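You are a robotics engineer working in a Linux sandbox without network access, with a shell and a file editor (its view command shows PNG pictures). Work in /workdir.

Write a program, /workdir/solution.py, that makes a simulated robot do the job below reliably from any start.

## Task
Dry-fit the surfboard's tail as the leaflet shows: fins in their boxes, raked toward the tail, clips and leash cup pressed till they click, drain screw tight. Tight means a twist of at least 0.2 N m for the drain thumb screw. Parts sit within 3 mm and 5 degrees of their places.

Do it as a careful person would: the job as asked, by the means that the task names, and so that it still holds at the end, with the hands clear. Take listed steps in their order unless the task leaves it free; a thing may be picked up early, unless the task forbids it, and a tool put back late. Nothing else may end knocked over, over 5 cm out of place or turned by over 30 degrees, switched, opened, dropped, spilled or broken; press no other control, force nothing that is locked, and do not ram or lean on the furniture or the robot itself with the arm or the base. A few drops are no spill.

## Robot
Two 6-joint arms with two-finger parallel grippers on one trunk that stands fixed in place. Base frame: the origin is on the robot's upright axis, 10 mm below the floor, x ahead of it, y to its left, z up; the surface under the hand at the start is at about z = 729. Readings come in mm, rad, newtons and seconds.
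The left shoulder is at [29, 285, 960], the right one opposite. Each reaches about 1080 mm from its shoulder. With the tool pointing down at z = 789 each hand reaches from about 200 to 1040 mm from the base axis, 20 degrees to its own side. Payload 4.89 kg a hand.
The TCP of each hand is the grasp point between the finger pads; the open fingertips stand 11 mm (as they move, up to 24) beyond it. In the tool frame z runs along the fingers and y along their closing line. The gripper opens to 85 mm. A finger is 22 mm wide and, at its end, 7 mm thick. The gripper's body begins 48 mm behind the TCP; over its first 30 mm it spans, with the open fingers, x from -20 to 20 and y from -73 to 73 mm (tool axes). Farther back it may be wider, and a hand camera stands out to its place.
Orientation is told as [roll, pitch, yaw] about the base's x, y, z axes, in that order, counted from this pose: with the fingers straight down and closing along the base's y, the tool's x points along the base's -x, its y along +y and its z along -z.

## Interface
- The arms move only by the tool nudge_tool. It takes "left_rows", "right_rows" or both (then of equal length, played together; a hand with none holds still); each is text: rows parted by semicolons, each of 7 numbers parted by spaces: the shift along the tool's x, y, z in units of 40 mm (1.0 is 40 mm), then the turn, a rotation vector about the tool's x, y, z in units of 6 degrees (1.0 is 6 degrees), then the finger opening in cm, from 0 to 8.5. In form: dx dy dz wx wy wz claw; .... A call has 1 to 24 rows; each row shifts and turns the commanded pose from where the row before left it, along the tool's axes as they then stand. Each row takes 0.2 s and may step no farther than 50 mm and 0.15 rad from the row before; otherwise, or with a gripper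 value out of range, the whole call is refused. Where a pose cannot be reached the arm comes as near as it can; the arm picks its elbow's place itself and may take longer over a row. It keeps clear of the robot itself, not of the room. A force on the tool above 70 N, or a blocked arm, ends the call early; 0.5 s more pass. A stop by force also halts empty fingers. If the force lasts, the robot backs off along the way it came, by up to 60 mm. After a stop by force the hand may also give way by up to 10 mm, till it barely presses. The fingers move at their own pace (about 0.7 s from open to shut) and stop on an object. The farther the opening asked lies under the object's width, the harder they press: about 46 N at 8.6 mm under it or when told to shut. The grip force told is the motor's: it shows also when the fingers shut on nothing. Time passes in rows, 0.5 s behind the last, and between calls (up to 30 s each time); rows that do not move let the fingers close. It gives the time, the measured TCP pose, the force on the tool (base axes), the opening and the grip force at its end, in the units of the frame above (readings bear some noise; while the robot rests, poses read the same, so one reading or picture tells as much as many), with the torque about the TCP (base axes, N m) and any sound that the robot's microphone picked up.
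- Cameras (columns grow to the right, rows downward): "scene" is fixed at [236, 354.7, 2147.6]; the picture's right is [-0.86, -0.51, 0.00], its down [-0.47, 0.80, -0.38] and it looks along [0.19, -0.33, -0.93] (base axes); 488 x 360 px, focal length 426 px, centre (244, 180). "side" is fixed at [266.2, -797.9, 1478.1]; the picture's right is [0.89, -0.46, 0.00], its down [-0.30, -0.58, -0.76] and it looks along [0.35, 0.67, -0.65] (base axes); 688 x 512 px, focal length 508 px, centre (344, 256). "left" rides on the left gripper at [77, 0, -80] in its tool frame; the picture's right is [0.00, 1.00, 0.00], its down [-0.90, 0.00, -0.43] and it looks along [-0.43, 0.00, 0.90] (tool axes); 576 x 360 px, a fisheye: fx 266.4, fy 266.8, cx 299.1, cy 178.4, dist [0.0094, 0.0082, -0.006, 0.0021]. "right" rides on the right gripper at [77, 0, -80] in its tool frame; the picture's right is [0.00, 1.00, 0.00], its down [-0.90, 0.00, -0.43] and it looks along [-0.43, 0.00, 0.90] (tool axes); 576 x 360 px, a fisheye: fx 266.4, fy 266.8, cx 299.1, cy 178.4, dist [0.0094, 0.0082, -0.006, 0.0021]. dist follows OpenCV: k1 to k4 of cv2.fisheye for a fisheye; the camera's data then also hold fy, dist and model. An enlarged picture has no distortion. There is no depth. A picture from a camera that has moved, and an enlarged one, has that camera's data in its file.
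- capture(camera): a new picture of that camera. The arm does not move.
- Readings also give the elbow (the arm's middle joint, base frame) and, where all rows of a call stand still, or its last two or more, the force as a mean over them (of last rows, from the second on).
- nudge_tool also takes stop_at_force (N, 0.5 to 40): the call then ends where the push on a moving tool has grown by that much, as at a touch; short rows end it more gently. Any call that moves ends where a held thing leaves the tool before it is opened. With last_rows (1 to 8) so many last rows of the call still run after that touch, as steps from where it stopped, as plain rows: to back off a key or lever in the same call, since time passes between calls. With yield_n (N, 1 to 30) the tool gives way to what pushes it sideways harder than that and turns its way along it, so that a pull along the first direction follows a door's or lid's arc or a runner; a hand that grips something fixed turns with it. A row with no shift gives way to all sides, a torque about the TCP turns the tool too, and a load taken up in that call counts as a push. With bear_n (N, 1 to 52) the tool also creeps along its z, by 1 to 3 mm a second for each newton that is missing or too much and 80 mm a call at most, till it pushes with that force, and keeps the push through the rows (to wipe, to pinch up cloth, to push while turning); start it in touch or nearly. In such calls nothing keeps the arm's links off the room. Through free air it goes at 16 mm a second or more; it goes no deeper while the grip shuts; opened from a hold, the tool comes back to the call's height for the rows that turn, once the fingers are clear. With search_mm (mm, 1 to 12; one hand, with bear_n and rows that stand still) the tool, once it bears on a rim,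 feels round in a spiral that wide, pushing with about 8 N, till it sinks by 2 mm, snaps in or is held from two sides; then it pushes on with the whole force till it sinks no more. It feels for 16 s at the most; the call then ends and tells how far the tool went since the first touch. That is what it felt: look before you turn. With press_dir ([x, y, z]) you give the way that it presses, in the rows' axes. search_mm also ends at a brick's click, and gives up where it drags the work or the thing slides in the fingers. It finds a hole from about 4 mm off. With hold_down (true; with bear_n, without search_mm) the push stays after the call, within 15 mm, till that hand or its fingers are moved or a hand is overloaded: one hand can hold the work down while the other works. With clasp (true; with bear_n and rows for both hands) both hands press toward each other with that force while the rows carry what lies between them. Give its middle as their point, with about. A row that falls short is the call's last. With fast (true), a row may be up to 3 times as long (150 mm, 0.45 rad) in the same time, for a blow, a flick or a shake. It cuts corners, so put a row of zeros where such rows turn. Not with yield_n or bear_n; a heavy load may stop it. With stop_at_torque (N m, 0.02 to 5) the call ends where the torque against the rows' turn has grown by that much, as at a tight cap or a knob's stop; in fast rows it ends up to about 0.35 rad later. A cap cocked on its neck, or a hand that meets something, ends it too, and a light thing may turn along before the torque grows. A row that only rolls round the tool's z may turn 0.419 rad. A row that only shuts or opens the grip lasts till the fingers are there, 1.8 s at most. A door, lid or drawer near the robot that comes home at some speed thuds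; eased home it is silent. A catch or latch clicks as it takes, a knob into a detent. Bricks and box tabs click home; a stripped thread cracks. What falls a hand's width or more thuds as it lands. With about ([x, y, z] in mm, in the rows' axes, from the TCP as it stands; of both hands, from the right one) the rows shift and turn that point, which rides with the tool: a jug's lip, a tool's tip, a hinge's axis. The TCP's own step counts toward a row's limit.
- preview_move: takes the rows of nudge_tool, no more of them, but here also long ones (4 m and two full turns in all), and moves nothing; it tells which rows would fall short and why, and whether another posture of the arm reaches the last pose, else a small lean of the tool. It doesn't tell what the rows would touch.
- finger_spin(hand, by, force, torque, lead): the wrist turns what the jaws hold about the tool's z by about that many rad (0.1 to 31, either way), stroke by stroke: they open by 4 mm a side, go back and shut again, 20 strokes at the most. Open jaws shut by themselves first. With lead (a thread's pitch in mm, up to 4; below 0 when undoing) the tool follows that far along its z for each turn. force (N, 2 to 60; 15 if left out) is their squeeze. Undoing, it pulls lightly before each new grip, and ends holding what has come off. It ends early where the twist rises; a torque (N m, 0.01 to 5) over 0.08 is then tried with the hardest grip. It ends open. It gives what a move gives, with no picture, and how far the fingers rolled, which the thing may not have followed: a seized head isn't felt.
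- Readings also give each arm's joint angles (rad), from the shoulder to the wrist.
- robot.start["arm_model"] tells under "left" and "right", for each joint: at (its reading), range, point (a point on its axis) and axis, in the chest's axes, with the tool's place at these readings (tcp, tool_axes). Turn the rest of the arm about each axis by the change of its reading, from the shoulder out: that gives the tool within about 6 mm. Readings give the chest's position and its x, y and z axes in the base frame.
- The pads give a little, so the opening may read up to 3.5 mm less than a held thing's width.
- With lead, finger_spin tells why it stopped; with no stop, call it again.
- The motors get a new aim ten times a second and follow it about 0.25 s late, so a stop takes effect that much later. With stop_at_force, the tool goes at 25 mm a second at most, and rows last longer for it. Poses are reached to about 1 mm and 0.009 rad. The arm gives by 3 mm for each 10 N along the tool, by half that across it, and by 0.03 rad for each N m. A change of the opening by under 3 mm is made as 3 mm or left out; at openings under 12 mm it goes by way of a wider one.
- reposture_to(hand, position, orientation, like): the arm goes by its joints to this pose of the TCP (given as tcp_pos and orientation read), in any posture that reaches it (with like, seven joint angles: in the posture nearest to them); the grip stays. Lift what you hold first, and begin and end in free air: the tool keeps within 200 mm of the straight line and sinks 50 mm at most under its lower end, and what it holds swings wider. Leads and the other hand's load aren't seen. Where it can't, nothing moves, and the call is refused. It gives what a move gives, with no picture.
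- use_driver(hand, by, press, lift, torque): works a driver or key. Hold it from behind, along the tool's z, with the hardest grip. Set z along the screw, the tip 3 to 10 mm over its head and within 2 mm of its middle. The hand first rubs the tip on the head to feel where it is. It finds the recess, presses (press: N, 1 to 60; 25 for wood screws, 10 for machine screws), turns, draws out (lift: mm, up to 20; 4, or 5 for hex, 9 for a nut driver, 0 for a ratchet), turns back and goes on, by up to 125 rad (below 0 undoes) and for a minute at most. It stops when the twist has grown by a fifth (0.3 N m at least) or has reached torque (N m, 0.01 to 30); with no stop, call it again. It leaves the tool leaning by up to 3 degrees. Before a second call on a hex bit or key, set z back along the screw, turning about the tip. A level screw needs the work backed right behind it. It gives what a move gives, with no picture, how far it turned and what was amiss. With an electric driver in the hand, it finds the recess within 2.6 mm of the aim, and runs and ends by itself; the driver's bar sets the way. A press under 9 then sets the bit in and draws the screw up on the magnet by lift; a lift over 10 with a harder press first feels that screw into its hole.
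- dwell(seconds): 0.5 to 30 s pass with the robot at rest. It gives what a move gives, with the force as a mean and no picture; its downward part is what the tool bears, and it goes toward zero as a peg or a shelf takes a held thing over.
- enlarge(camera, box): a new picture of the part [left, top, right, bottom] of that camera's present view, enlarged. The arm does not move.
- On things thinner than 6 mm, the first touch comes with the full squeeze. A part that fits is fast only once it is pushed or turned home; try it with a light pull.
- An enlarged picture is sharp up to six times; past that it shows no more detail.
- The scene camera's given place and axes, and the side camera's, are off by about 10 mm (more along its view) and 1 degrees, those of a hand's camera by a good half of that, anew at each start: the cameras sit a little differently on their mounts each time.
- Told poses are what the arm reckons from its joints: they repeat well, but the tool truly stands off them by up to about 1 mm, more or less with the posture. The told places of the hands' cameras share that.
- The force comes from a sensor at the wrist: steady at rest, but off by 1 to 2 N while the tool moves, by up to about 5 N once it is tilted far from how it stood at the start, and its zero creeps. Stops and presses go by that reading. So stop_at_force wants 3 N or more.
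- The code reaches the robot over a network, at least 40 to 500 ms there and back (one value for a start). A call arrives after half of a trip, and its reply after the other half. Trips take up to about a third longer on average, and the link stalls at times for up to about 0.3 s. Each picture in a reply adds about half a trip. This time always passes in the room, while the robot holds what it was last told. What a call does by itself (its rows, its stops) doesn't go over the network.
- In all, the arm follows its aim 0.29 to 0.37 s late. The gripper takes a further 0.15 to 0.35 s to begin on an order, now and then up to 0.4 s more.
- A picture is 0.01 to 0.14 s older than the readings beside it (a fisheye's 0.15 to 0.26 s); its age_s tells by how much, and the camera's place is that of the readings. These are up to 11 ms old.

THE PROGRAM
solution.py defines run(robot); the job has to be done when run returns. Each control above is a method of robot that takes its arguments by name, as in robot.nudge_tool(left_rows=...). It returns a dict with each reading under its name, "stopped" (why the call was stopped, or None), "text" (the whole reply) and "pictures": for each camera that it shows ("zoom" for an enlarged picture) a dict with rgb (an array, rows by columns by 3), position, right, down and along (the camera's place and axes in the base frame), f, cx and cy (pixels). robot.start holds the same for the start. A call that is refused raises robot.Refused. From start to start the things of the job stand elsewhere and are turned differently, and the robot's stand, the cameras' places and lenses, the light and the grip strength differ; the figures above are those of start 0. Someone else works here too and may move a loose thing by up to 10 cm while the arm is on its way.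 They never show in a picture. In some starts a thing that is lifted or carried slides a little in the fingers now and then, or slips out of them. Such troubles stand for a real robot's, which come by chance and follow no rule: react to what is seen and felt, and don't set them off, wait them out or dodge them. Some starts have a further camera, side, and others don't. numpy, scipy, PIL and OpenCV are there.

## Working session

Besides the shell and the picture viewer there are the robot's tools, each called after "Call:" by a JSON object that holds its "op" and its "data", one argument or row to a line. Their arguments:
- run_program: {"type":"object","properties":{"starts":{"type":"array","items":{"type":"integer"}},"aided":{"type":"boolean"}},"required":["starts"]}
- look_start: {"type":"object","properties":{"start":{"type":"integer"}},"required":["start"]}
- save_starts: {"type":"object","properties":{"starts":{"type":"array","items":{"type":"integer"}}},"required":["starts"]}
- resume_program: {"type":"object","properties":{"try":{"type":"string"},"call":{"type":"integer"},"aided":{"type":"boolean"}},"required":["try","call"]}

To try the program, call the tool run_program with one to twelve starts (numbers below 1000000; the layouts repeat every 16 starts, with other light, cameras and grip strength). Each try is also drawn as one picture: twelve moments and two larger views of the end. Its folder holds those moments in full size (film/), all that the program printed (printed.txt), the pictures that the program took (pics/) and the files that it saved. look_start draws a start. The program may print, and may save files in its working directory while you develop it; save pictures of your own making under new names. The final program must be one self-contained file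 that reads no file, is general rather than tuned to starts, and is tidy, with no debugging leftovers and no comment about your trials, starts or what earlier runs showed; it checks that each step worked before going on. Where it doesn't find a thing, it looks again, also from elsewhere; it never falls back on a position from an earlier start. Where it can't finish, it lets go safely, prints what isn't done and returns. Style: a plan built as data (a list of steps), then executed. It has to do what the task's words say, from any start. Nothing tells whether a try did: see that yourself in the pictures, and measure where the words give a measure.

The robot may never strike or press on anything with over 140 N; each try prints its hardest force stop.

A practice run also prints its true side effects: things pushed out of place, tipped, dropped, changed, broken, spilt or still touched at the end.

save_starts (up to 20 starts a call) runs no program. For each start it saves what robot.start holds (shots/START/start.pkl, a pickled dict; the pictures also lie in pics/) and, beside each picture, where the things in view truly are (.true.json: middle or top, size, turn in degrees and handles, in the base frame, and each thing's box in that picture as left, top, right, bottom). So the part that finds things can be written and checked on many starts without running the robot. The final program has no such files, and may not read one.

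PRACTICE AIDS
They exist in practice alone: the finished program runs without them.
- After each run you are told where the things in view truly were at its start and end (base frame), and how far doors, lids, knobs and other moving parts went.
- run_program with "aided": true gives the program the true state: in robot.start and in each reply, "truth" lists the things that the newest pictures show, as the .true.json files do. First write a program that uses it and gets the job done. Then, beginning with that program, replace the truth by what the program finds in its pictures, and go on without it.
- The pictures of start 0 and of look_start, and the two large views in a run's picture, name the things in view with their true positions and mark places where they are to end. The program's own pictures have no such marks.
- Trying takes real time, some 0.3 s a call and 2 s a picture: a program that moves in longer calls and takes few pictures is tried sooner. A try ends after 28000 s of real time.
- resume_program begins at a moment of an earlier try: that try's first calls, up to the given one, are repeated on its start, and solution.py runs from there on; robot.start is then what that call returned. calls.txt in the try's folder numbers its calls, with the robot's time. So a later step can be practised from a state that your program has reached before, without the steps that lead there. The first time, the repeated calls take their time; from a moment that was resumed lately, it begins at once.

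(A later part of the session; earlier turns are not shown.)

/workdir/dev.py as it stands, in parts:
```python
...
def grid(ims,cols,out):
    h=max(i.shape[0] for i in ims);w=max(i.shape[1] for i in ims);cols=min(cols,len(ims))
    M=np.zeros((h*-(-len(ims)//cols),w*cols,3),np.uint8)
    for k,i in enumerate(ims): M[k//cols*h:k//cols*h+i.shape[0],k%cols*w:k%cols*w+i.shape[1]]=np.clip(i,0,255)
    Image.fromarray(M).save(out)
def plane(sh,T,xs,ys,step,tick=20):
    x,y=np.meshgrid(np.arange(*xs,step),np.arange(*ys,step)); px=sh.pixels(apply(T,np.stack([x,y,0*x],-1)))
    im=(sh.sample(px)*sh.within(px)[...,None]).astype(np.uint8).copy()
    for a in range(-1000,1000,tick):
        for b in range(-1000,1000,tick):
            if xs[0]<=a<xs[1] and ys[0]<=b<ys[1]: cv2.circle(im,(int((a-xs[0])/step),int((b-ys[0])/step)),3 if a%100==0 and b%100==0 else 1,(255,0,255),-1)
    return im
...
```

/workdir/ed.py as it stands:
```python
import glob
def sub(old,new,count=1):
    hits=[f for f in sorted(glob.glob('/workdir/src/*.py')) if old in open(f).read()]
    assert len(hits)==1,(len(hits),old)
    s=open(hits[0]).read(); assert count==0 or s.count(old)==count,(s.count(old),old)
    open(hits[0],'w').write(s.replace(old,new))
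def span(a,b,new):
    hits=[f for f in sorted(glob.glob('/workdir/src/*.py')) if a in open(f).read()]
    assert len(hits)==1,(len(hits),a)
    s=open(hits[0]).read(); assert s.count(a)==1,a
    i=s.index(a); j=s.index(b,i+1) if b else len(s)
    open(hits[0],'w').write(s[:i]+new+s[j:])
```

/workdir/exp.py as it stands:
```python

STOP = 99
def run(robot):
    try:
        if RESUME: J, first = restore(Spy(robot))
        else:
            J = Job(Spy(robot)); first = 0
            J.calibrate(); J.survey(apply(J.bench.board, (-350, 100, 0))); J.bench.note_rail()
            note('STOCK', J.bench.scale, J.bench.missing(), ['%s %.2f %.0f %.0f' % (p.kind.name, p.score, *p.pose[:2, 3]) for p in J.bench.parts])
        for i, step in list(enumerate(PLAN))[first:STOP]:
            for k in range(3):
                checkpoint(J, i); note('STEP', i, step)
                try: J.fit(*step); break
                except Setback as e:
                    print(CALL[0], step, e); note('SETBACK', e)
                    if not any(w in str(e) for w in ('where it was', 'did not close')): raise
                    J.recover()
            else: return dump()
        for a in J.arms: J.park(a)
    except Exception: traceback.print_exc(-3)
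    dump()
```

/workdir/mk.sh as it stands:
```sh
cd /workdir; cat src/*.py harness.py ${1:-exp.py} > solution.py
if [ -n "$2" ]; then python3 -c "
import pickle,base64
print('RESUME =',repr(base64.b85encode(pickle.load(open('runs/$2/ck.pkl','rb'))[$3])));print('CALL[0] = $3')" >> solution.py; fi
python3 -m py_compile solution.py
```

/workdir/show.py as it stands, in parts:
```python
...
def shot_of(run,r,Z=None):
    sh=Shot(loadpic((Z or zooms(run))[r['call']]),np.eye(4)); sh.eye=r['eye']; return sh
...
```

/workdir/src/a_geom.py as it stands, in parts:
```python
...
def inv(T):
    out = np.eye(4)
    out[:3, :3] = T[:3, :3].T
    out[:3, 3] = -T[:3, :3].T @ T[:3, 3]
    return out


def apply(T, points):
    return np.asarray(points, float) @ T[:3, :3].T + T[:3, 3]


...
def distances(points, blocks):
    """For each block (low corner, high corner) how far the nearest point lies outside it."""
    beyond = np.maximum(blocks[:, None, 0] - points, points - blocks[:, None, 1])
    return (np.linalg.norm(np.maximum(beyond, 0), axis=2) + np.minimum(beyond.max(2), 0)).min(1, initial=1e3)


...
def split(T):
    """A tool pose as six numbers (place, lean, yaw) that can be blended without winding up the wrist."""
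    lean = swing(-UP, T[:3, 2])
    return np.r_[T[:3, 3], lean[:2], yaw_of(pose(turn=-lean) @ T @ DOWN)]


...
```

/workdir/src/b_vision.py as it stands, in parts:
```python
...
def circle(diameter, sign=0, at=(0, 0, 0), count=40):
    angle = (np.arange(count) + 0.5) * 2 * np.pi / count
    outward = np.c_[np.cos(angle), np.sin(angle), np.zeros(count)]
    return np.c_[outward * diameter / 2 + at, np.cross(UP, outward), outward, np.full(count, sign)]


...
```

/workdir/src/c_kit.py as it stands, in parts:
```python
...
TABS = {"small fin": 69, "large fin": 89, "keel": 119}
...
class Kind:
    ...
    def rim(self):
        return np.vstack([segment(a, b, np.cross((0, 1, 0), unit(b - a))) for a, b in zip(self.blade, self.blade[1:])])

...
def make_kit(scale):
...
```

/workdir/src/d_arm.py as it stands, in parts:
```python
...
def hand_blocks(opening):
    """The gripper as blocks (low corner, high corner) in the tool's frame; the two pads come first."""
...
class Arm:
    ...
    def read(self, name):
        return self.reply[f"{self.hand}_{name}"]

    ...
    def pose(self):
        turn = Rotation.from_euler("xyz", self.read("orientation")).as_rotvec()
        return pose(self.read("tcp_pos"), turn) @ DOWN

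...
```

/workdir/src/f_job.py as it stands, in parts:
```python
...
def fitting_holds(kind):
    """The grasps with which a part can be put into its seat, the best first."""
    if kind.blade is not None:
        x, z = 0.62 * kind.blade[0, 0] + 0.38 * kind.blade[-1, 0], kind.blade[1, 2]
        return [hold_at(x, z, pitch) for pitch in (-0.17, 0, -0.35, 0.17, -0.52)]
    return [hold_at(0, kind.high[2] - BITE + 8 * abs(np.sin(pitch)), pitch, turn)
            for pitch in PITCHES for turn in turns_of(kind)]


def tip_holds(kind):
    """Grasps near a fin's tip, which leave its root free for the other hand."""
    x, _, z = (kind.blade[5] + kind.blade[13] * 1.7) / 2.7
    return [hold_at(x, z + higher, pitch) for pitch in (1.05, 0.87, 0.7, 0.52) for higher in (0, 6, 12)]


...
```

Call:
{"op": "resume_program", "data": {
  "try": "020_start0",
  "call": 307
}}

```text
start 0: the program ran to its end; ended at 723 s after 6 calls; force stops 0; side effects: none; picture: runs/021_start0/film.png
truly, at the start (base frame, mm): long fin box middle [717.0, -176.0, 742.0], turned -99.0 degrees; keel fin middle [767.0, -476.0, 829.0], turned 71.0 degrees; short fin box middle [582.0, -120.0, 742.0], turned -104.0 degrees; small side fin middle [563.0, -405.0, 799.0], turned 71.0 degrees; short fin box middle [836.0, -208.0, 742.0], turned -103.0 degrees; small side fin middle [614.0, -423.0, 799.0], turned 71.0 degrees; medium fin box middle [777.0, -218.0, 742.0], turned -95.0 degrees; large side fin middle [665.0, -442.0, 809.0], turned 71.0 degrees; medium fin box middle [652.0, -201.0, 742.0], turned -106.0 degrees; large side fin middle [716.0, -460.0, 809.0], turned 71.0 degrees; drain collar middle [534.0, -110.0, 742.0], turned -125.0 degrees; lock clip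 middle [412.0, -450.0, 752.0], turned -99.0 degrees; lock clip middle [421.0, -399.0, 752.0], turned -99.0 degrees; lock clip middle [429.0, -347.0, 752.0], turned -99.0 degrees; lock clip middle [437.0, -296.0, 752.0], turned -99.0 degrees; lock clip middle [445.0, -244.0, 752.0], turned -99.0 degrees
truly, at the end (base frame, mm): long fin box middle [728.0, 116.0, 804.0], turned -101.0 degrees; keel fin middle [768.0, -475.0, 829.0], turned 71.0 degrees; short fin box middle [613.0, 123.0, 804.0], turned -101.0 degrees; small side fin middle [563.0, -405.0, 799.0], turned 71.0 degrees; short fin box middle [837.0, 79.0, 804.0], turned -101.0 degrees; small side fin middle [614.0, -423.0, 799.0], turned 71.0 degrees; medium fin box middle [925.0, 226.0, 804.0], turned 79.0 degrees; large side fin middle [665.0, -442.0, 809.0], turned 71.0 degrees; medium fin box middle [588.0, 293.0, 804.0], turned -101.0 degrees; large side fin middle [716.0, -460.0, 809.0], turned 71.0 degrees; drain collar middle [764.0, 300.0, 804.0], turned -159.0 degrees; lock clip middle [412.0, -450.0, 752.0], turned -99.0 degrees; lock clip middle [421.0, -399.0, 752.0], turned -99.0 degrees; lock clip middle [429.0, -347.0, 752.0], turned -99.0 degrees; lock clip middle [437.0, -296.0, 752.0], turned -99.0 degrees; lock clip middle [445.0, -244.0, 752.0], turned -99.0 degrees
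313 ('keel', 'middle', 'inspect') the fingers met something on their way to the keel
Traceback (most recent call last):
  File "solution.py", line 1176, in fetch
    self.draw_fin(part)
    ~~~~~~~~~~~~~^^^^^^
  File "solution.py", line 1113, in draw_fin
    self.close_on(arm, fin, leaning @ grasp)
    ~~~~~~~~~~~~~^^^^^^^^^^^^^^^^^^^^^^^^^^^
  File "solution.py", line 1074, in close_on
    raise Setback(f"the fingers met something on their way to the {part.kind.name}")
<run_path>.Setback: the fingers met something on their way to the keel
```

```bash
cd /workdir && cat runs/021_start0/log.txt | cut -c1-130; ls runs/021_start0/film | head -20
```

```text
307 CHECKPOINT 8
307 STEP 8 ('keel', 'middle', 'inspect')
308    . nudge l t=705  [ 399.4  679.3 1120.1] F [ 0.6 -0.8 -0.7] w 41.0  
309    . nudge r t=709  [ 714.8 -416.6  998.8] F [ 0.  -0.5 -0.5] w 85.1  
310   fit look_at 0.77 [0.26 0.20 0.18 | 2 2 -0]
310   fit look_at 1.00 [0.21 -0.25 -0.59 | -1 2 -0]
311    . nudge r t=715  [ 749.2 -530.   938.7] F [ 1.6 -0.9  1.6] w 36.1  
312    . nudge r t=721 stop=6.0 [ 749.7 -529.8  871.3] F [ 2.  -1.2  3. ] w 36.1 TOUCH 
313    . nudge r t=723  [ 749.6 -528.4  938. ] F [ 1.6 -1.1  1.1] w 36.1  
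313 SETBACK the fingers met something on their way to the keel
00_483s.png
01_509s.png
02_509s.png
03_537s.png
04_537s.png
05_566s.png
06_566s.png
07_648s.png
08_648s.png
09_699s.png
10_699s.png
11_723s.png
```

View /workdir/runs/020_start0/film.png

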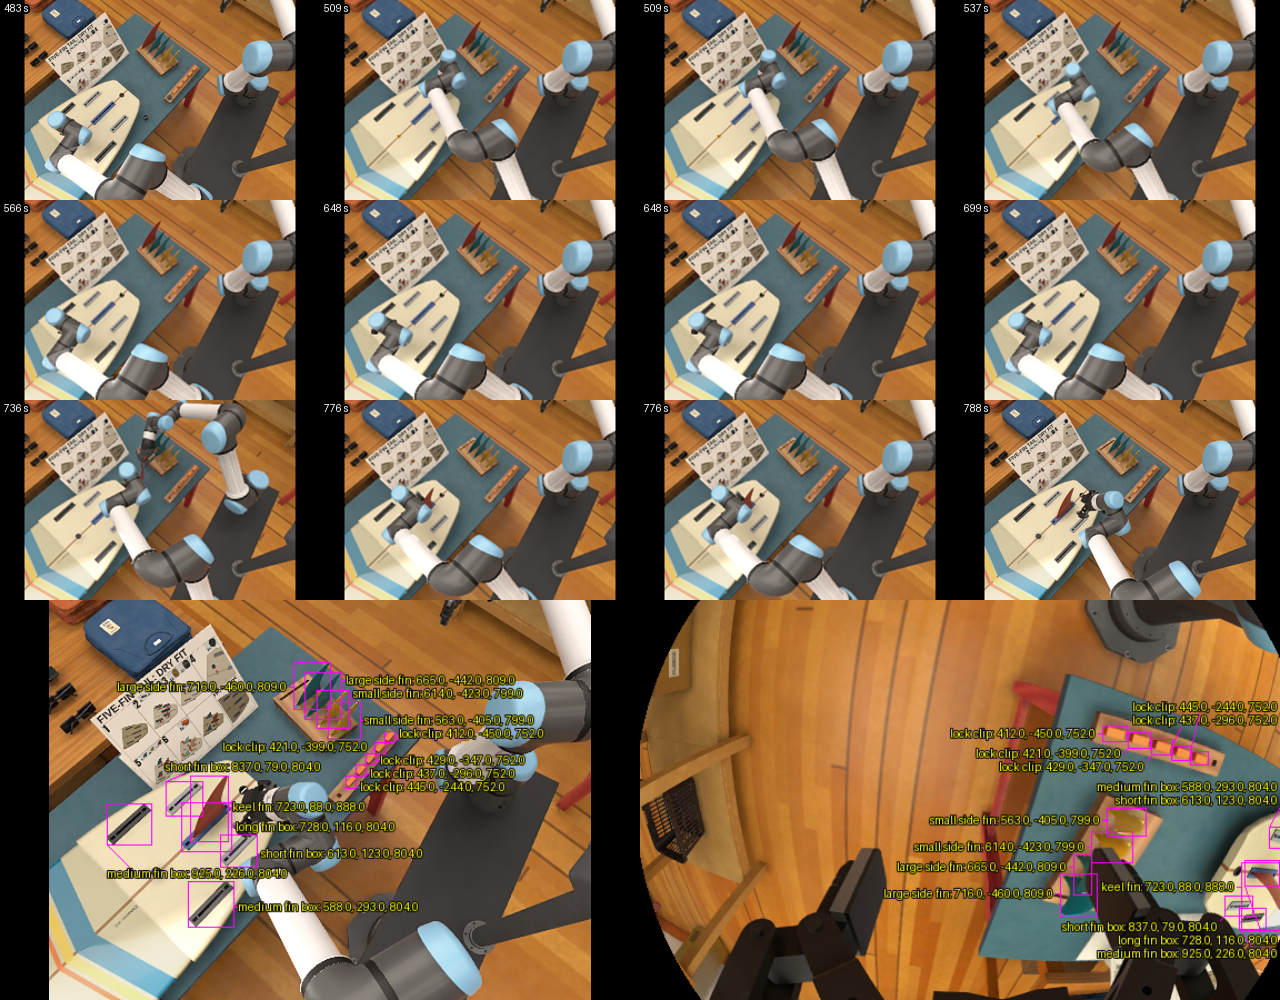

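```bash
cd /workdir && python3 - <<'E'
from ed import *
sub("    x, _, z = (kind.blade[5] + kind.blade[13] * 1.7) / 2.7\n","    x, _, z = kind.blade[kind.blade[:, 2].argmax()] + (36, 0, -38)\n")
E
cat > t_x.py <<'E'
exec(open('/workdir/dev.py').read())
for s in (.95,1.05):
  kit=make_kit(s)
  for n in TABS:
    k=kit[n]
    print(n,[round(distances(apply(inv(g),k.points),hand_blocks(30)[8:]).min()) for g in tip_holds(k)],[round(distances(apply(inv(g),k.points),hand_blocks(30)[8:]).min()) for g in fitting_holds(k)])
E
python3 t_x.py; sh mk.sh exp.py 020_start0 307
```

```text
small fin [18, 21, 24, 17, 21, 25, 17, 22, 26, 19, 24, 29] [25, 16, 33, 7, 39]
large fin [18, 21, 24, 17, 21, 25, 17, 21, 26, 18, 24, 29] [19, 10, 28, 0, 34]
keel [18, 21, 24, 17, 21, 25, 17, 22, 26, 19, 24, 29] [8, -1, 17, -9, 24]
small fin [18, 21, 24, 17, 21, 25, 17, 21, 26, 18, 24, 29] [22, 13, 30, 4, 37]
large fin [18, 21, 24, 17, 21, 25, 17, 22, 26, 19, 24, 29] [16, 6, 24, -3, 31]
keel [18, 21, 24, 17, 21, 25, 17, 22, 26, 19, 24, 29] [3, -4, 13, -12, 21]
```

Call:
{"op": "resume_program", "data": {
  "try": "020_start0",
  "call": 307
}}

```text
start 0: the program ran to its end; ended at 787 s after 33 calls; force stops 0; side effects: none; picture: runs/022_start0/film.png
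truly, at the start (base frame, mm): long fin box middle [717.0, -176.0, 742.0], turned -99.0 degrees; keel fin middle [767.0, -476.0, 829.0], turned 71.0 degrees; short fin box middle [582.0, -120.0, 742.0], turned -104.0 degrees; small side fin middle [563.0, -405.0, 799.0], turned 71.0 degrees; short fin box middle [836.0, -208.0, 742.0], turned -103.0 degrees; small side fin middle [614.0, -423.0, 799.0], turned 71.0 degrees; medium fin box middle [777.0, -218.0, 742.0], turned -95.0 degrees; large side fin middle [665.0, -442.0, 809.0], turned 71.0 degrees; medium fin box middle [652.0, -201.0, 742.0], turned -106.0 degrees; large side fin middle [716.0, -460.0, 809.0], turned 71.0 degrees; drain collar middle [534.0, -110.0, 742.0], turned -125.0 degrees; lock clip middle [412.0, -450.0, 752.0], turned -99.0 degrees; lock clip middle [421.0, -399.0, 752.0], turned -99.0 degrees; lock clip middle [429.0, -347.0, 752.0], turned -99.0 degrees; lock clip middle [437.0, -296.0, 752.0], turned -99.0 degrees; lock clip middle [445.0, -244.0, 752.0], turned -99.0 degrees
truly, at the end (base frame, mm): long fin box middle [728.0, 116.0, 804.0], turned -101.0 degrees; keel fin middle [723.0, 87.0, 888.0], turned 79.0 degrees; short fin box middle [613.0, 123.0, 804.0], turned -101.0 degrees; small side fin middle [563.0, -405.0, 799.0], turned 71.0 degrees; short fin box middle [837.0, 79.0, 804.0], turned -101.0 degrees; small side fin middle [614.0, -423.0, 799.0], turned 71.0 degrees; medium fin box middle [925.0, 226.0, 804.0], turned 79.0 degrees; large side fin middle [665.0, -442.0, 809.0], turned 71.0 degrees; medium fin box middle [588.0, 293.0, 804.0], turned -101.0 degrees; large side fin middle [716.0, -460.0, 809.0], turned 71.0 degrees; drain collar middle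 [764.0, 300.0, 804.0], turned -159.0 degrees; lock clip middle [412.0, -450.0, 752.0], turned -99.0 degrees; lock clip middle [421.0, -399.0, 752.0], turned -99.0 degrees; lock clip middle [429.0, -347.0, 752.0], turned -99.0 degrees; lock clip middle [437.0, -296.0, 752.0], turned -99.0 degrees; lock clip middle [445.0, -244.0, 752.0], turned -99.0 degrees
340 ('keel', 'middle', 'inspect') the keel does not stand right
Traceback (most recent call last):
  File "solution.py", line 1418, in run
    try: J.fit(*step); break
         ~~~~~^^^^^^^
  File "solution.py", line 1318, in fit
    getattr(self, finish)(part)
    ~~~~~~~~~~~~~~~~~~~~~^^^^^^
  File "solution.py", line 1303, in inspect
    raise Setback(f"the {part.kind.name} does not stand right")
<run_path>.Setback: the keel does not stand right
```

```bash
cd /workdir && grep -v "\. nudge" runs/022_start0/log.txt | cut -c1-130; cat > t_x.py <<'E'
exec(open('/workdir/show.py').read().split("if __name__")[0])
ims=[]
for run,c in (('020_start0',339),('022_start0',340)):
    R=pickle.load(open(f'runs/{run}/rec.pkl','rb'))
    r=[r for r in R if r['call']==c][-1]; sh=shot_of(run,r)
    F=r['guess']@pose(turn=(np.pi/2,0,0))
    im=plane(sh,F,(-140,80),(0,190),.25,10)
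    for p in r['edges']: cv2.circle(im,(int((p[0]+140)/.25),int(p[2]/.25)),2,(0,255,255),-1)
    ims.append(im[::-1])
grid(ims,2,'v/m.png')
E
python3 t_x.py
```

```text
307 CHECKPOINT 8
307 STEP 8 ('keel', 'middle', 'inspect')
310   fit look_at 0.77 [0.31 0.24 0.15 | 2 2 -0]
310   fit look_at 1.00 [0.21 -0.24 -0.57 | -1 2 -1]
325   fit look_from_side 0.83 [-0.46 1.29 0.67 | -6 -4 12]
328   fit look_in_hand 0.92 [0.76 -1.82 0.26 | 0 -0 -1]
329   fit sight_seat 1.00 [-0.64 -0.08 0.17 | -0 0 -0]
340   fit look_from_side 0.57 [-0.03 0.07 -2.47 | 1 29 -1]
340 SETBACK the keel does not stand right
```

View /workdir/v/m.png

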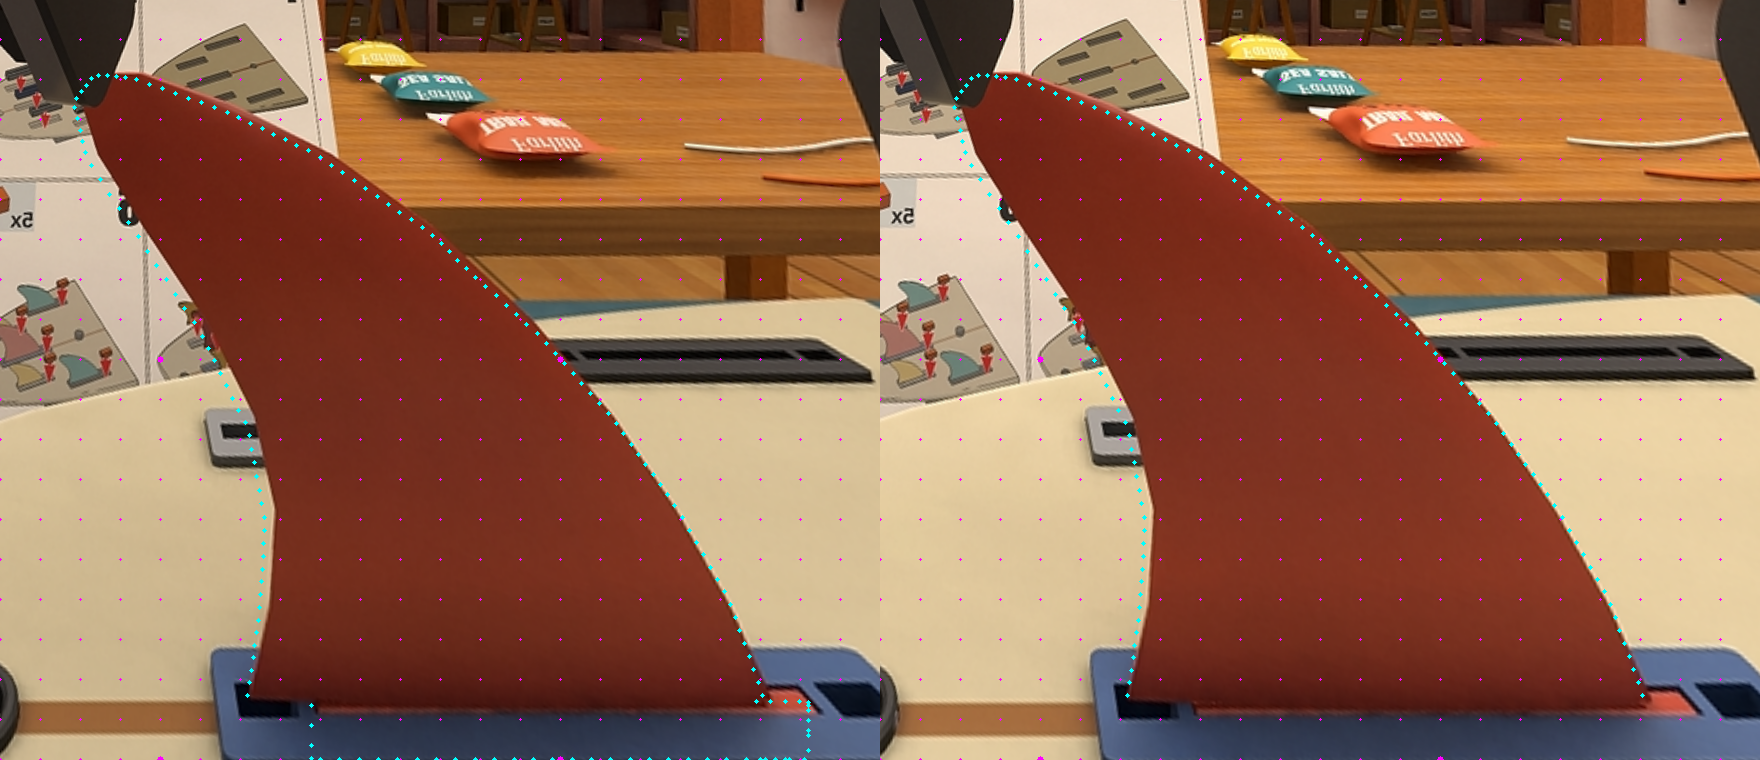

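```bash
cd /workdir && python3 - <<'E'
from ed import *
sub("for pitch in (-0.17, 0, -0.35, 0.17, -0.52)]","for pitch in (-0.22, -0.35, -0.52)]")
s=open('exp.py').read()
s=s.replace("                    if not any(w","                    if 'stand right' in str(e): break\n                    if not any(w")
open('exp.py','w').write(s)
E
sh mk.sh exp.py 020_start0 307
```

```text
(no output)
```

Call:
{"op": "resume_program", "data": {
  "try": "020_start0",
  "call": 307
}}

```text
start 0: the program ran to its end; ended at 957 s after 95 calls; force stops 0; side effects: none; picture: runs/023_start0/film.png
truly, at the start (base frame, mm): long fin box middle [717.0, -176.0, 742.0], turned -99.0 degrees; keel fin middle [767.0, -476.0, 829.0], turned 71.0 degrees; short fin box middle [582.0, -120.0, 742.0], turned -104.0 degrees; small side fin middle [563.0, -405.0, 799.0], turned 71.0 degrees; short fin box middle [836.0, -208.0, 742.0], turned -103.0 degrees; small side fin middle [614.0, -423.0, 799.0], turned 71.0 degrees; medium fin box middle [777.0, -218.0, 742.0], turned -95.0 degrees; large side fin middle [665.0, -442.0, 809.0], turned 71.0 degrees; medium fin box middle [652.0, -201.0, 742.0], turned -106.0 degrees; large side fin middle [716.0, -460.0, 809.0], turned 71.0 degrees; drain collar middle [534.0, -110.0, 742.0], turned -125.0 degrees; lock clip middle [412.0, -450.0, 752.0], turned -99.0 degrees; lock clip middle [421.0, -399.0, 752.0], turned -99.0 degrees; lock clip middle [429.0, -347.0, 752.0], turned -99.0 degrees; lock clip middle [437.0, -296.0, 752.0], turned -99.0 degrees; lock clip middle [445.0, -244.0, 752.0], turned -99.0 degrees
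truly, at the end (base frame, mm): long fin box middle [728.0, 116.0, 804.0], turned -101.0 degrees; keel fin middle [723.0, 87.0, 888.0], turned 79.0 degrees; short fin box middle [613.0, 123.0, 804.0], turned -101.0 degrees; small side fin middle [563.0, -405.0, 799.0], turned 71.0 degrees; short fin box middle [837.0, 79.0, 804.0], turned -101.0 degrees; small side fin middle [614.0, -423.0, 799.0], turned 71.0 degrees; medium fin box middle [925.0, 225.0, 804.0], turned 79.0 degrees; large side fin middle [661.0, -139.0, 732.0], turned 110.0 degrees; medium fin box middle [588.0, 293.0, 804.0], turned -101.0 degrees; large side fin middle [919.0, 195.0, 868.0], turned 79.0 degrees; lock clip middle [412.0, -450.0, 752.0], turned -99.0 degrees; lock clip middle [421.0, -399.0, 752.0], turned -99.0 degrees; lock clip middle [429.0, -347.0, 752.0], turned -99.0 degrees; lock clip middle [437.0, -296.0, 752.0], turned -99.0 degrees; lock clip middle [445.0, -244.0, 752.0], turned -99.0 degrees; leash cup middle [699.0, -32.0, 805.0], turned -101.0 degrees
402 ('large fin', 'front left', 'inspect') the left arm was held up: stopped in row 6 (left hand): the held thing left the tool; the commanded pose is now the measured one
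Traceback (most recent call last):
  File "solution.py", line 1216, in sight_seat
    self.travel(arm, max(views, key=lambda T: min(0.8, arm.would_show(
    ~~~~~~~~~~~^^^^^^^^^^^^^^^^^^^^^^^^^^^^^^^^^^^^^^^^^^^^^^^^^^^^^^^
  File "solution.py", line 988, in travel
    arm.move(way[0], *way, way[-1], target, rest=1)
    ~~~~~~~~^^^^^^^^^^^^^^^^^^^^^^^^^^^^^^^^^^^^^^^
  File "solution.py", line 698, in move
    raise Setback(f"the {self.hand} arm was held up: {trouble}")
<run_path>.Setback: the left arm was held up: stopped in row 6 (left hand): the held thing left the tool; the commanded pose is now the measured one
```

```bash
cd /workdir && grep -v "\. nudge" runs/023_start0/log.txt | cut -c1-130; tail -22 runs/023_start0/log.txt | cut -c1-140;  python3 show.py 023_start0 $(grep " fit look_from" runs/023_start0/log.txt | awk '{print $1}' | uniq | tail -3)
```

```text
307 CHECKPOINT 8
307 STEP 8 ('keel', 'middle', 'inspect')
310   fit look_at 0.77 [0.39 0.40 0.18 | 2 2 -0]
310   fit look_at 1.00 [0.22 -0.26 -0.61 | 0 3 -0]
325   fit look_from_side 0.80 [-0.14 1.27 0.36 | -6 -4 11]
329   fit look_in_hand 1.00 [0.33 -2.02 0.24 | 0 -0 -1]
330   fit sight_seat 1.00 [-0.67 -0.10 0.15 | -0 0 -0]
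342   fit look_from_side 0.62 [0.01 0.07 -1.89 | 1 26 -1]
342 CHECKPOINT 9
342 STEP 9 ('large fin', 'front right', 'inspect')
346   fit look_at 0.89 [0.83 -0.66 0.63 | 2 -4 0]
346   fit look_at 0.96 [0.10 0.59 -1.09 | 4 5 -2]
362   fit look_from_side 0.77 [-0.79 1.18 1.40 | -8 -9 9]
365   fit look_in_hand 0.92 [0.05 -1.62 0.15 | 0 -0 -1]
366   fit sight_seat 1.00 [-0.37 1.17 0.33 | -0 1 -0]
380   fit look_from_side 0.62 [-0.60 0.03 -2.14 | 7 31 -0]
380 CHECKPOINT 10
380 STEP 10 ('large fin', 'front left', 'inspect')
384   fit look_at 0.85 [-0.07 0.10 0.04 | 6 -2 -1]
384   fit look_at 0.92 [0.07 0.54 -1.42 | 3 7 -3]
399   fit look_from_side 0.76 [-0.55 1.30 0.52 | -9 -8 9]
402 SETBACK the left arm was held up: stopped in row 6 (left hand): the held thing left the tool; the commanded pose is now the me
383    . nudge r t=901  [ 716.9 -416.   999.2] F [-0.2 -0.4 -0.3] w 85.1  
384   fit look_at 0.85 [-0.07 0.10 0.04 | 6 -2 -1]
384   fit look_at 0.92 [0.07 0.54 -1.42 | 3 7 -3]
385    . nudge r t=906  [ 646.6 -498.7  919.2] F [ 1.2 -1.1  1.6] w 50.5  
386    . nudge r t=912 stop=6.0 [ 647.3 -497.4  849.5] F [ 1.5 -1.3  2. ] w 50.5  
387    . nudge r t=914  [ 647.2 -497.4  849.5] F [ 1.4 -1.2  2.2] w 4.2  
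388    . nudge r t=916  [ 645.3 -498.3  869. ] F [ 1.3 -1.2  0.3] w 4.2  
389    . nudge r t=919  [ 699.4 -239.4  884.3] F [ 1.4 -1.9  0.5] w 4.2  
390    . nudge l t=926  [ 676.   -66.1 1001.9] F [ 0.3  0.6 -0.6] w 30.4  
391    . nudge l t=928  [ 699.3 -133.1  909.5] F [ 0.1  0.3 -0.3] w 30.4  
392    . nudge l t=933 stop=6.0 [ 699.9 -148.6  839.5] F [ 0.3  0.5 -0.4] w 30.4  
393    . nudge l t=934 stop=6.0 [ 699.5 -150.2  836.5] F [ 0.5  0.2 -0.6] w 30.4  
394    . nudge l t=936  [ 699.2 -150.2  836.4] F [-0.6  0.1 -0.6] w 6.5  
395    . nudge r t=938  [ 699.7 -239.8  884.3] F [ 1.3 -1.8  1. ] w 20.1  
396    . nudge r t=940  [ 699.2 -301.   918.9] F [ 1.2 -1.5  0.7] w 20.1  
397    . nudge r t=946  [ 590.2 -226.   962.5] F [0.6 0.3 1.4] w 84.7  
398    . nudge r t=948  [ 585.8 -222.5  964.8] F [0.2 0.3 1.2] w 84.7  
399   fit look_from_side 0.76 [-0.55 1.30 0.52 | -9 -8 9]
400    . nudge r t=953  [ 399.1 -680.7 1119. ] F [-0.3  1.  -0.2] w 84.7  
401    . nudge r t=954  [ 400.  -680.1 1119.8] F [-0.6  0.9 -0.5] w 84.7  
402    . nudge l t=957  [ 693.  -129.9  976.6] F [ 0.3  0.5 -0.6] w 0.0 the held thing left the tool {'heard': 'thud'}
402 SETBACK the left arm was held up: stopped in row 6 (left hand): the held thing left the tool; the commanded pose is now the measured one
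```

View /workdir/v/m.png

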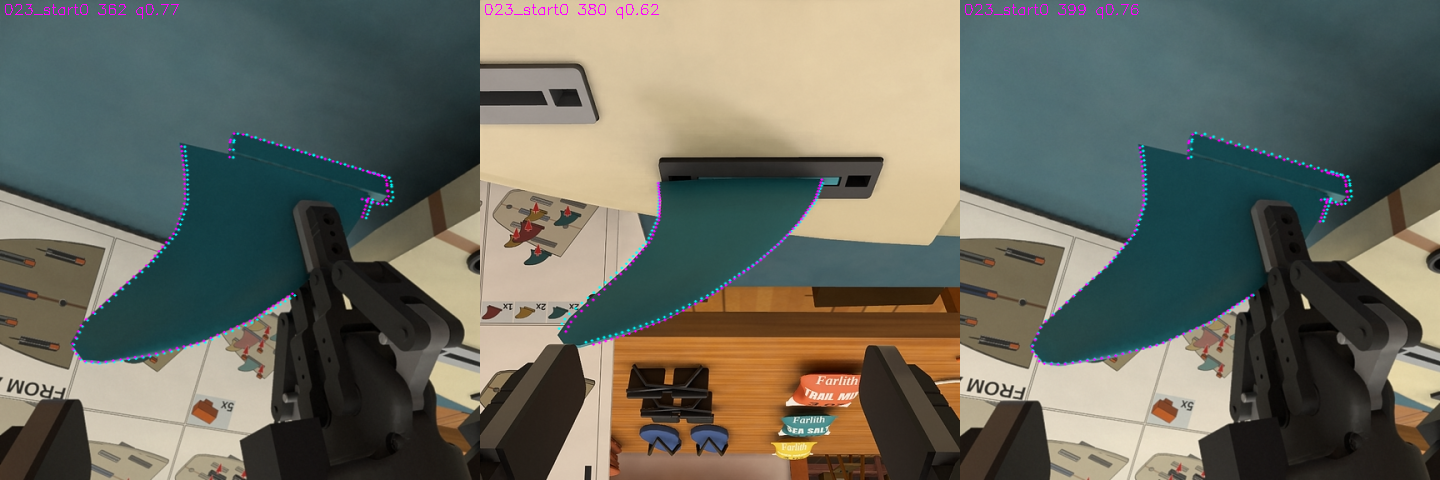

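```bash
cd /workdir && sh mk.sh exp.py 023_start0 380
```

```text
(no output)
```

Call:
{"op": "resume_program", "data": {
  "try": "023_start0",
  "call": 380
}}

```text
start 0: the program ran to its end; ended at 1433 s after 253 calls; force stops 0; side effects: none; picture: runs/024_start0/film.png
truly, at the start (base frame, mm): long fin box middle [717.0, -176.0, 742.0], turned -99.0 degrees; keel fin middle [767.0, -476.0, 829.0], turned 71.0 degrees; short fin box middle [582.0, -120.0, 742.0], turned -104.0 degrees; small side fin middle [563.0, -405.0, 799.0], turned 71.0 degrees; short fin box middle [836.0, -208.0, 742.0], turned -103.0 degrees; small side fin middle [614.0, -423.0, 799.0], turned 71.0 degrees; medium fin box middle [777.0, -218.0, 742.0], turned -95.0 degrees; large side fin middle [665.0, -442.0, 809.0], turned 71.0 degrees; medium fin box middle [652.0, -201.0, 742.0], turned -106.0 degrees; large side fin middle [716.0, -460.0, 809.0], turned 71.0 degrees; drain collar middle [534.0, -110.0, 742.0], turned -125.0 degrees; lock clip middle [412.0, -450.0, 752.0], turned -99.0 degrees; lock clip middle [421.0, -399.0, 752.0], turned -99.0 degrees; lock clip middle [429.0, -347.0, 752.0], turned -99.0 degrees; lock clip middle [437.0, -296.0, 752.0], turned -99.0 degrees; lock clip middle [445.0, -244.0, 752.0], turned -99.0 degrees
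truly, at the end (base frame, mm): long fin box middle [728.0, 116.0, 804.0], turned -101.0 degrees; keel fin middle [723.0, 87.0, 888.0], turned 79.0 degrees; short fin box middle [613.0, 123.0, 804.0], turned -101.0 degrees; small side fin middle [607.0, 94.0, 858.0], turned 79.0 degrees; short fin box middle [837.0, 79.0, 804.0], turned -101.0 degrees; small side fin middle [831.0, 50.0, 858.0], turned 79.0 degrees; medium fin box middle [925.0, 226.0, 804.0], turned 79.0 degrees; large side fin middle [582.0, 262.0, 868.0], turned 79.0 degrees; medium fin box middle [588.0, 293.0, 804.0], turned -101.0 degrees; large side fin middle [919.0, 195.0, 868.0], turned 79.0 degrees; lock clip middle [742.0, 189.0, 819.0], turned -102.0 degrees; lock clip middle [847.0, 126.0, 819.0], turned 78.0 degrees; lock clip middle [622.0, 170.0, 819.0], turned 79.0 degrees; lock clip middle [936.0, 283.0, 819.0], turned -101.0 degrees; lock clip middle [599.0, 350.0, 819.0], turned -101.0 degrees; leash cup middle [699.0, -32.0, 805.0], turned -101.0 degrees
487 ('small fin', 'rear left', 'inspect') the small fin does not stand right
```

```bash
cd /workdir && grep -v "\. nudge . t=[0-9]*  \[" runs/024_start0/log.txt | grep -v "stop=6\|CHECK\|look_at" | cut -c1-120
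```

```text
380 STEP 10 ('large fin', 'front left', 'inspect')
400   fit look_from_side 0.76 [-0.21 1.21 1.52 | -9 -12 8]
405   fit look_in_hand 0.92 [0.25 -1.85 0.16 | 0 -0 -1]
406   fit sight_seat 1.00 [-0.84 0.41 0.22 | -0 0 1]
409    . nudge l t=970 stop=10 [587.7 293.1 861.8] F [0.9 0.2 0.1] w 6.5 TOUCH 
415   fit look_from_side 0.62 [-0.85 0.05 -1.94 | 6 29 -1]
415 STEP 11 ('small fin', 'rear right', 'inspect')
435   fit look_from_side 0.74 [-2.31 0.56 1.75 | -5 -7 3]
439   fit look_in_hand 0.95 [1.52 -0.41 0.20 | 1 0 -0]
440   fit sight_seat 1.00 [-0.10 0.55 0.24 | -0 0 1]
446    . nudge l t=1060 stop=10 [836.5  76.1 858.6] F [-1.2  1.1  7.5] w 6.5  
452   fit look_from_side 0.69 [0.24 -0.05 0.02 | 4 -3 -0]
452 STEP 12 ('small fin', 'rear left', 'inspect')
472   fit look_from_side 0.76 [-0.79 0.80 1.13 | -8 -9 6]
475   fit look_in_hand 0.90 [1.74 -0.92 0.20 | 1 0 -0]
476   fit sight_seat 1.00 [-0.55 -0.43 0.29 | -0 0 -0]
482    . nudge l t=1150 stop=10 [611.9 119.3 858.4] F [0.7 0.  1.5] w 6.5 TOUCH 
487   fit look_from_side 0.59 [0.38 -0.05 0.71 | 3 -4 -0]
487 SETBACK the small fin does not stand right
487 STEP 13 ('clip', 'front left', 'click')
497   fit look_in_hand 1.00 [-0.20 0.23 -0.08 | -1 17 3]
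498   fit sight_seat 0.75 [-0.88 0.73 0.10 | -0 0 0]
502    . nudge l t=1191 stop=10 [598.4 350.7 845.5] F [-0.9 -0.1  7.3] w 16.3  
503   fit look_in_hand 1.00 [-0.11 0.12 -0.35 | 0 8 -2]
509    . nudge l t=1202 stop=4 [598.3 350.  856.2] F [0.1 0.5 0.5] w 0.0 TOUCH 
510    . nudge l t=1205 bear=20 [597.9 349.9 854.9] F [-1.8 -2.  17.6] w 0.0  {'heard': 'snap'}
510 PROUD -0.5
512 STEP 14 ('clip', 'front right', 'click')
522   fit look_in_hand 0.89 [0.13 -0.02 -0.47 | -2 18 2]
523   fit sight_seat 1.00 [-0.12 1.45 0.21 | 0 0 -0]
526    . nudge l t=1236 stop=10 [936.  283.2 845.4] F [0.4 0.1 5.1] w 16.3  
527   fit look_in_hand 1.00 [0.17 0.08 0.05 | -0 12 -1]
533    . nudge l t=1247 stop=4 [935.1 283.8 856.1] F [ 0.7 -0.1  0.4] w 0.0 TOUCH 
534    . nudge l t=1250 bear=20 [934.9 283.4 854.7] F [-6.5 -0.1 20.3] w 0.0  {'heard': 'snap'}
534 PROUD -0.9
536 STEP 15 ('clip', 'rear left', 'click')
546   fit look_in_hand 1.00 [-0.43 0.10 0.91 | 1 13 3]
547   fit sight_seat 1.00 [-0.53 0.12 0.04 | 0 0 0]
552    . nudge l t=1288 stop=10 [619.9 162.2 847.1] F [-1.2  1.5  5. ] w 16.7  
553   fit look_in_hand 1.00 [0.64 -0.01 -1.05 | 1 -1 3]
559    . nudge l t=1300 stop=4 [620.4 168.4 858.3] F [ 0.   0.3 -1.6] w 0.0 TOUCH {'heard': 'snap'}
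560    . nudge l t=1303 bear=20 [620.4 168.3 857.1] F [-4.8  3.4 20.4] w 0.0  
560 PROUD -0.3
562 STEP 16 ('clip', 'rear right', 'click')
573   fit look_in_hand 0.67 [1.25 1.73 0.05 | -3 -45 3]
574   fit sight_seat 1.00 [-0.13 0.39 0.14 | -0 0 -0]
580    . nudge l t=1344 stop=10 [843.1 115.4 854.5] F [ 0.2  0.4 -1.7] w 16.3 TOUCH 
581   fit look_in_hand 1.00 [-0.43 -1.31 0.27 | 6 19 -16]
584   fit look_in_hand 1.00 [-0.26 -0.34 0.56 | -3 27 3]
585   fit sight_seat 1.00 [0.62 1.45 0.09 | -0 0 -0]
591    . nudge l t=1356 stop=10 [844.1 117.5 847. ] F [ 0.1 -0.3  3.5] w 16.3  
592   fit look_in_hand 1.00 [-0.14 -0.04 -0.44 | 0 16 4]
598    . nudge l t=1368 stop=4 [845.6 124.  858.4] F [-0.9  0.  -0.7] w 0.0 TOUCH 
599    . nudge l t=1371 bear=20 [845.5 123.4 857. ] F [-5.9  0.7 18.8] w 0.0  {'heard': 'snap'}
599 PROUD -0.4
601 STEP 17 ('clip', 'middle', 'click')
612   fit look_in_hand 0.78 [-0.66 -0.37 -0.68 | -0 13 0]
613   fit sight_seat 1.00 [-0.44 0.15 0.18 | 0 0 -0]
622    . nudge l t=1412 stop=10 [742.9 193.1 846.2] F [-0.7  0.   1.4] w 16.3 TOUCH 
623   fit look_in_hand 1.00 [0.57 -0.02 -0.69 | 1 11 0]
628    . nudge l t=1421 stop=4 [742.5 188.9 856.1] F [-1.2  0.   0.9] w 0.0 TOUCH 
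629    . nudge l t=1424 bear=20 [742.3 188.9 854.7] F [-5.6  1.3 19.8] w 0.0  {'heard': 'snap'}
629 PROUD -0.6
```

View /workdir/runs/024_start0/film.png

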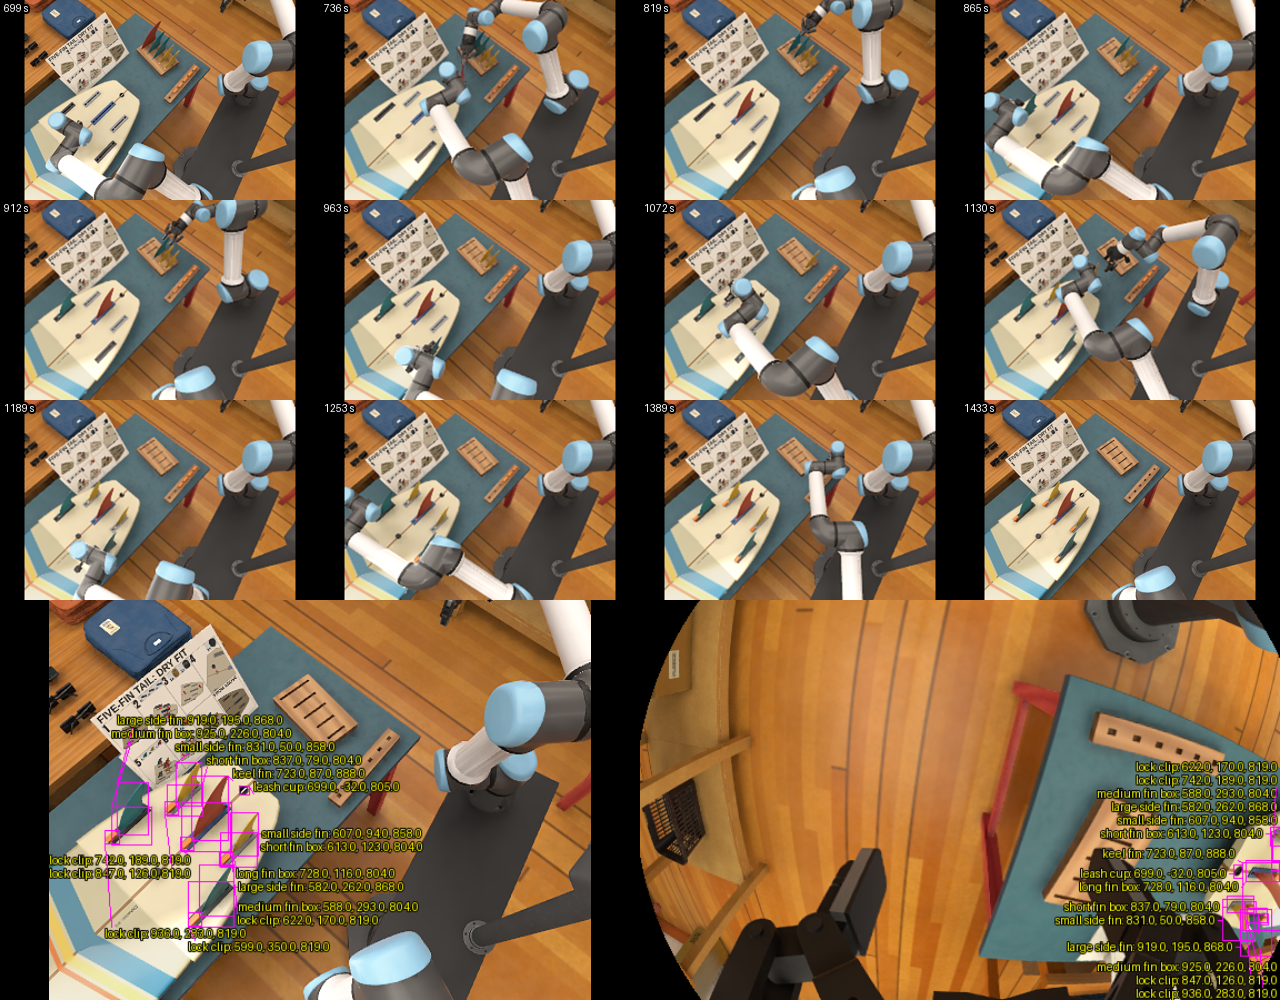

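```bash
cd /workdir && cat > t_x.py <<'E'
exec(open('/workdir/show.py').read().split("if __name__")[0])
ims=[]; s=1.04
for run,c in (('024_start0',415),('024_start0',400),('024_start0',452),('024_start0',435)):
    R=pickle.load(open(f'runs/{run}/rec.pkl','rb'))
    r=[r for r in R if r['call']==c][-1]; sh=shot_of(run,r)
    k=make_kit(s)['large fin' if c<420 else 'small fin']; rim=k.rim()
    e=r['edges'][-len(rim):,:3]; a,b=rim[:,:3]-rim[:,:3].mean(0),e-e.mean(0)
    Rm=Rotation.align_vectors(b,a)[0]; M=pose(e.mean(0)-Rm.apply(rim[:,:3].mean(0)),Rm.as_rotvec())
    P=(r['guess'] if c in(415,452) else r['T'])@M
    im=plane(sh,P@pose(turn=(np.pi/2,0,0)),(-120,60),(-10,140),.2,10)
    for p in rim: cv2.circle(im,(int((p[0]+120)/.2),int((p[2]+10)/.2)),2,(0,255,255),-1)
    ims.append(im[::-1])
grid(ims,2,'v/m.png')
E
python3 t_x.py
```

```text
(no output)
```

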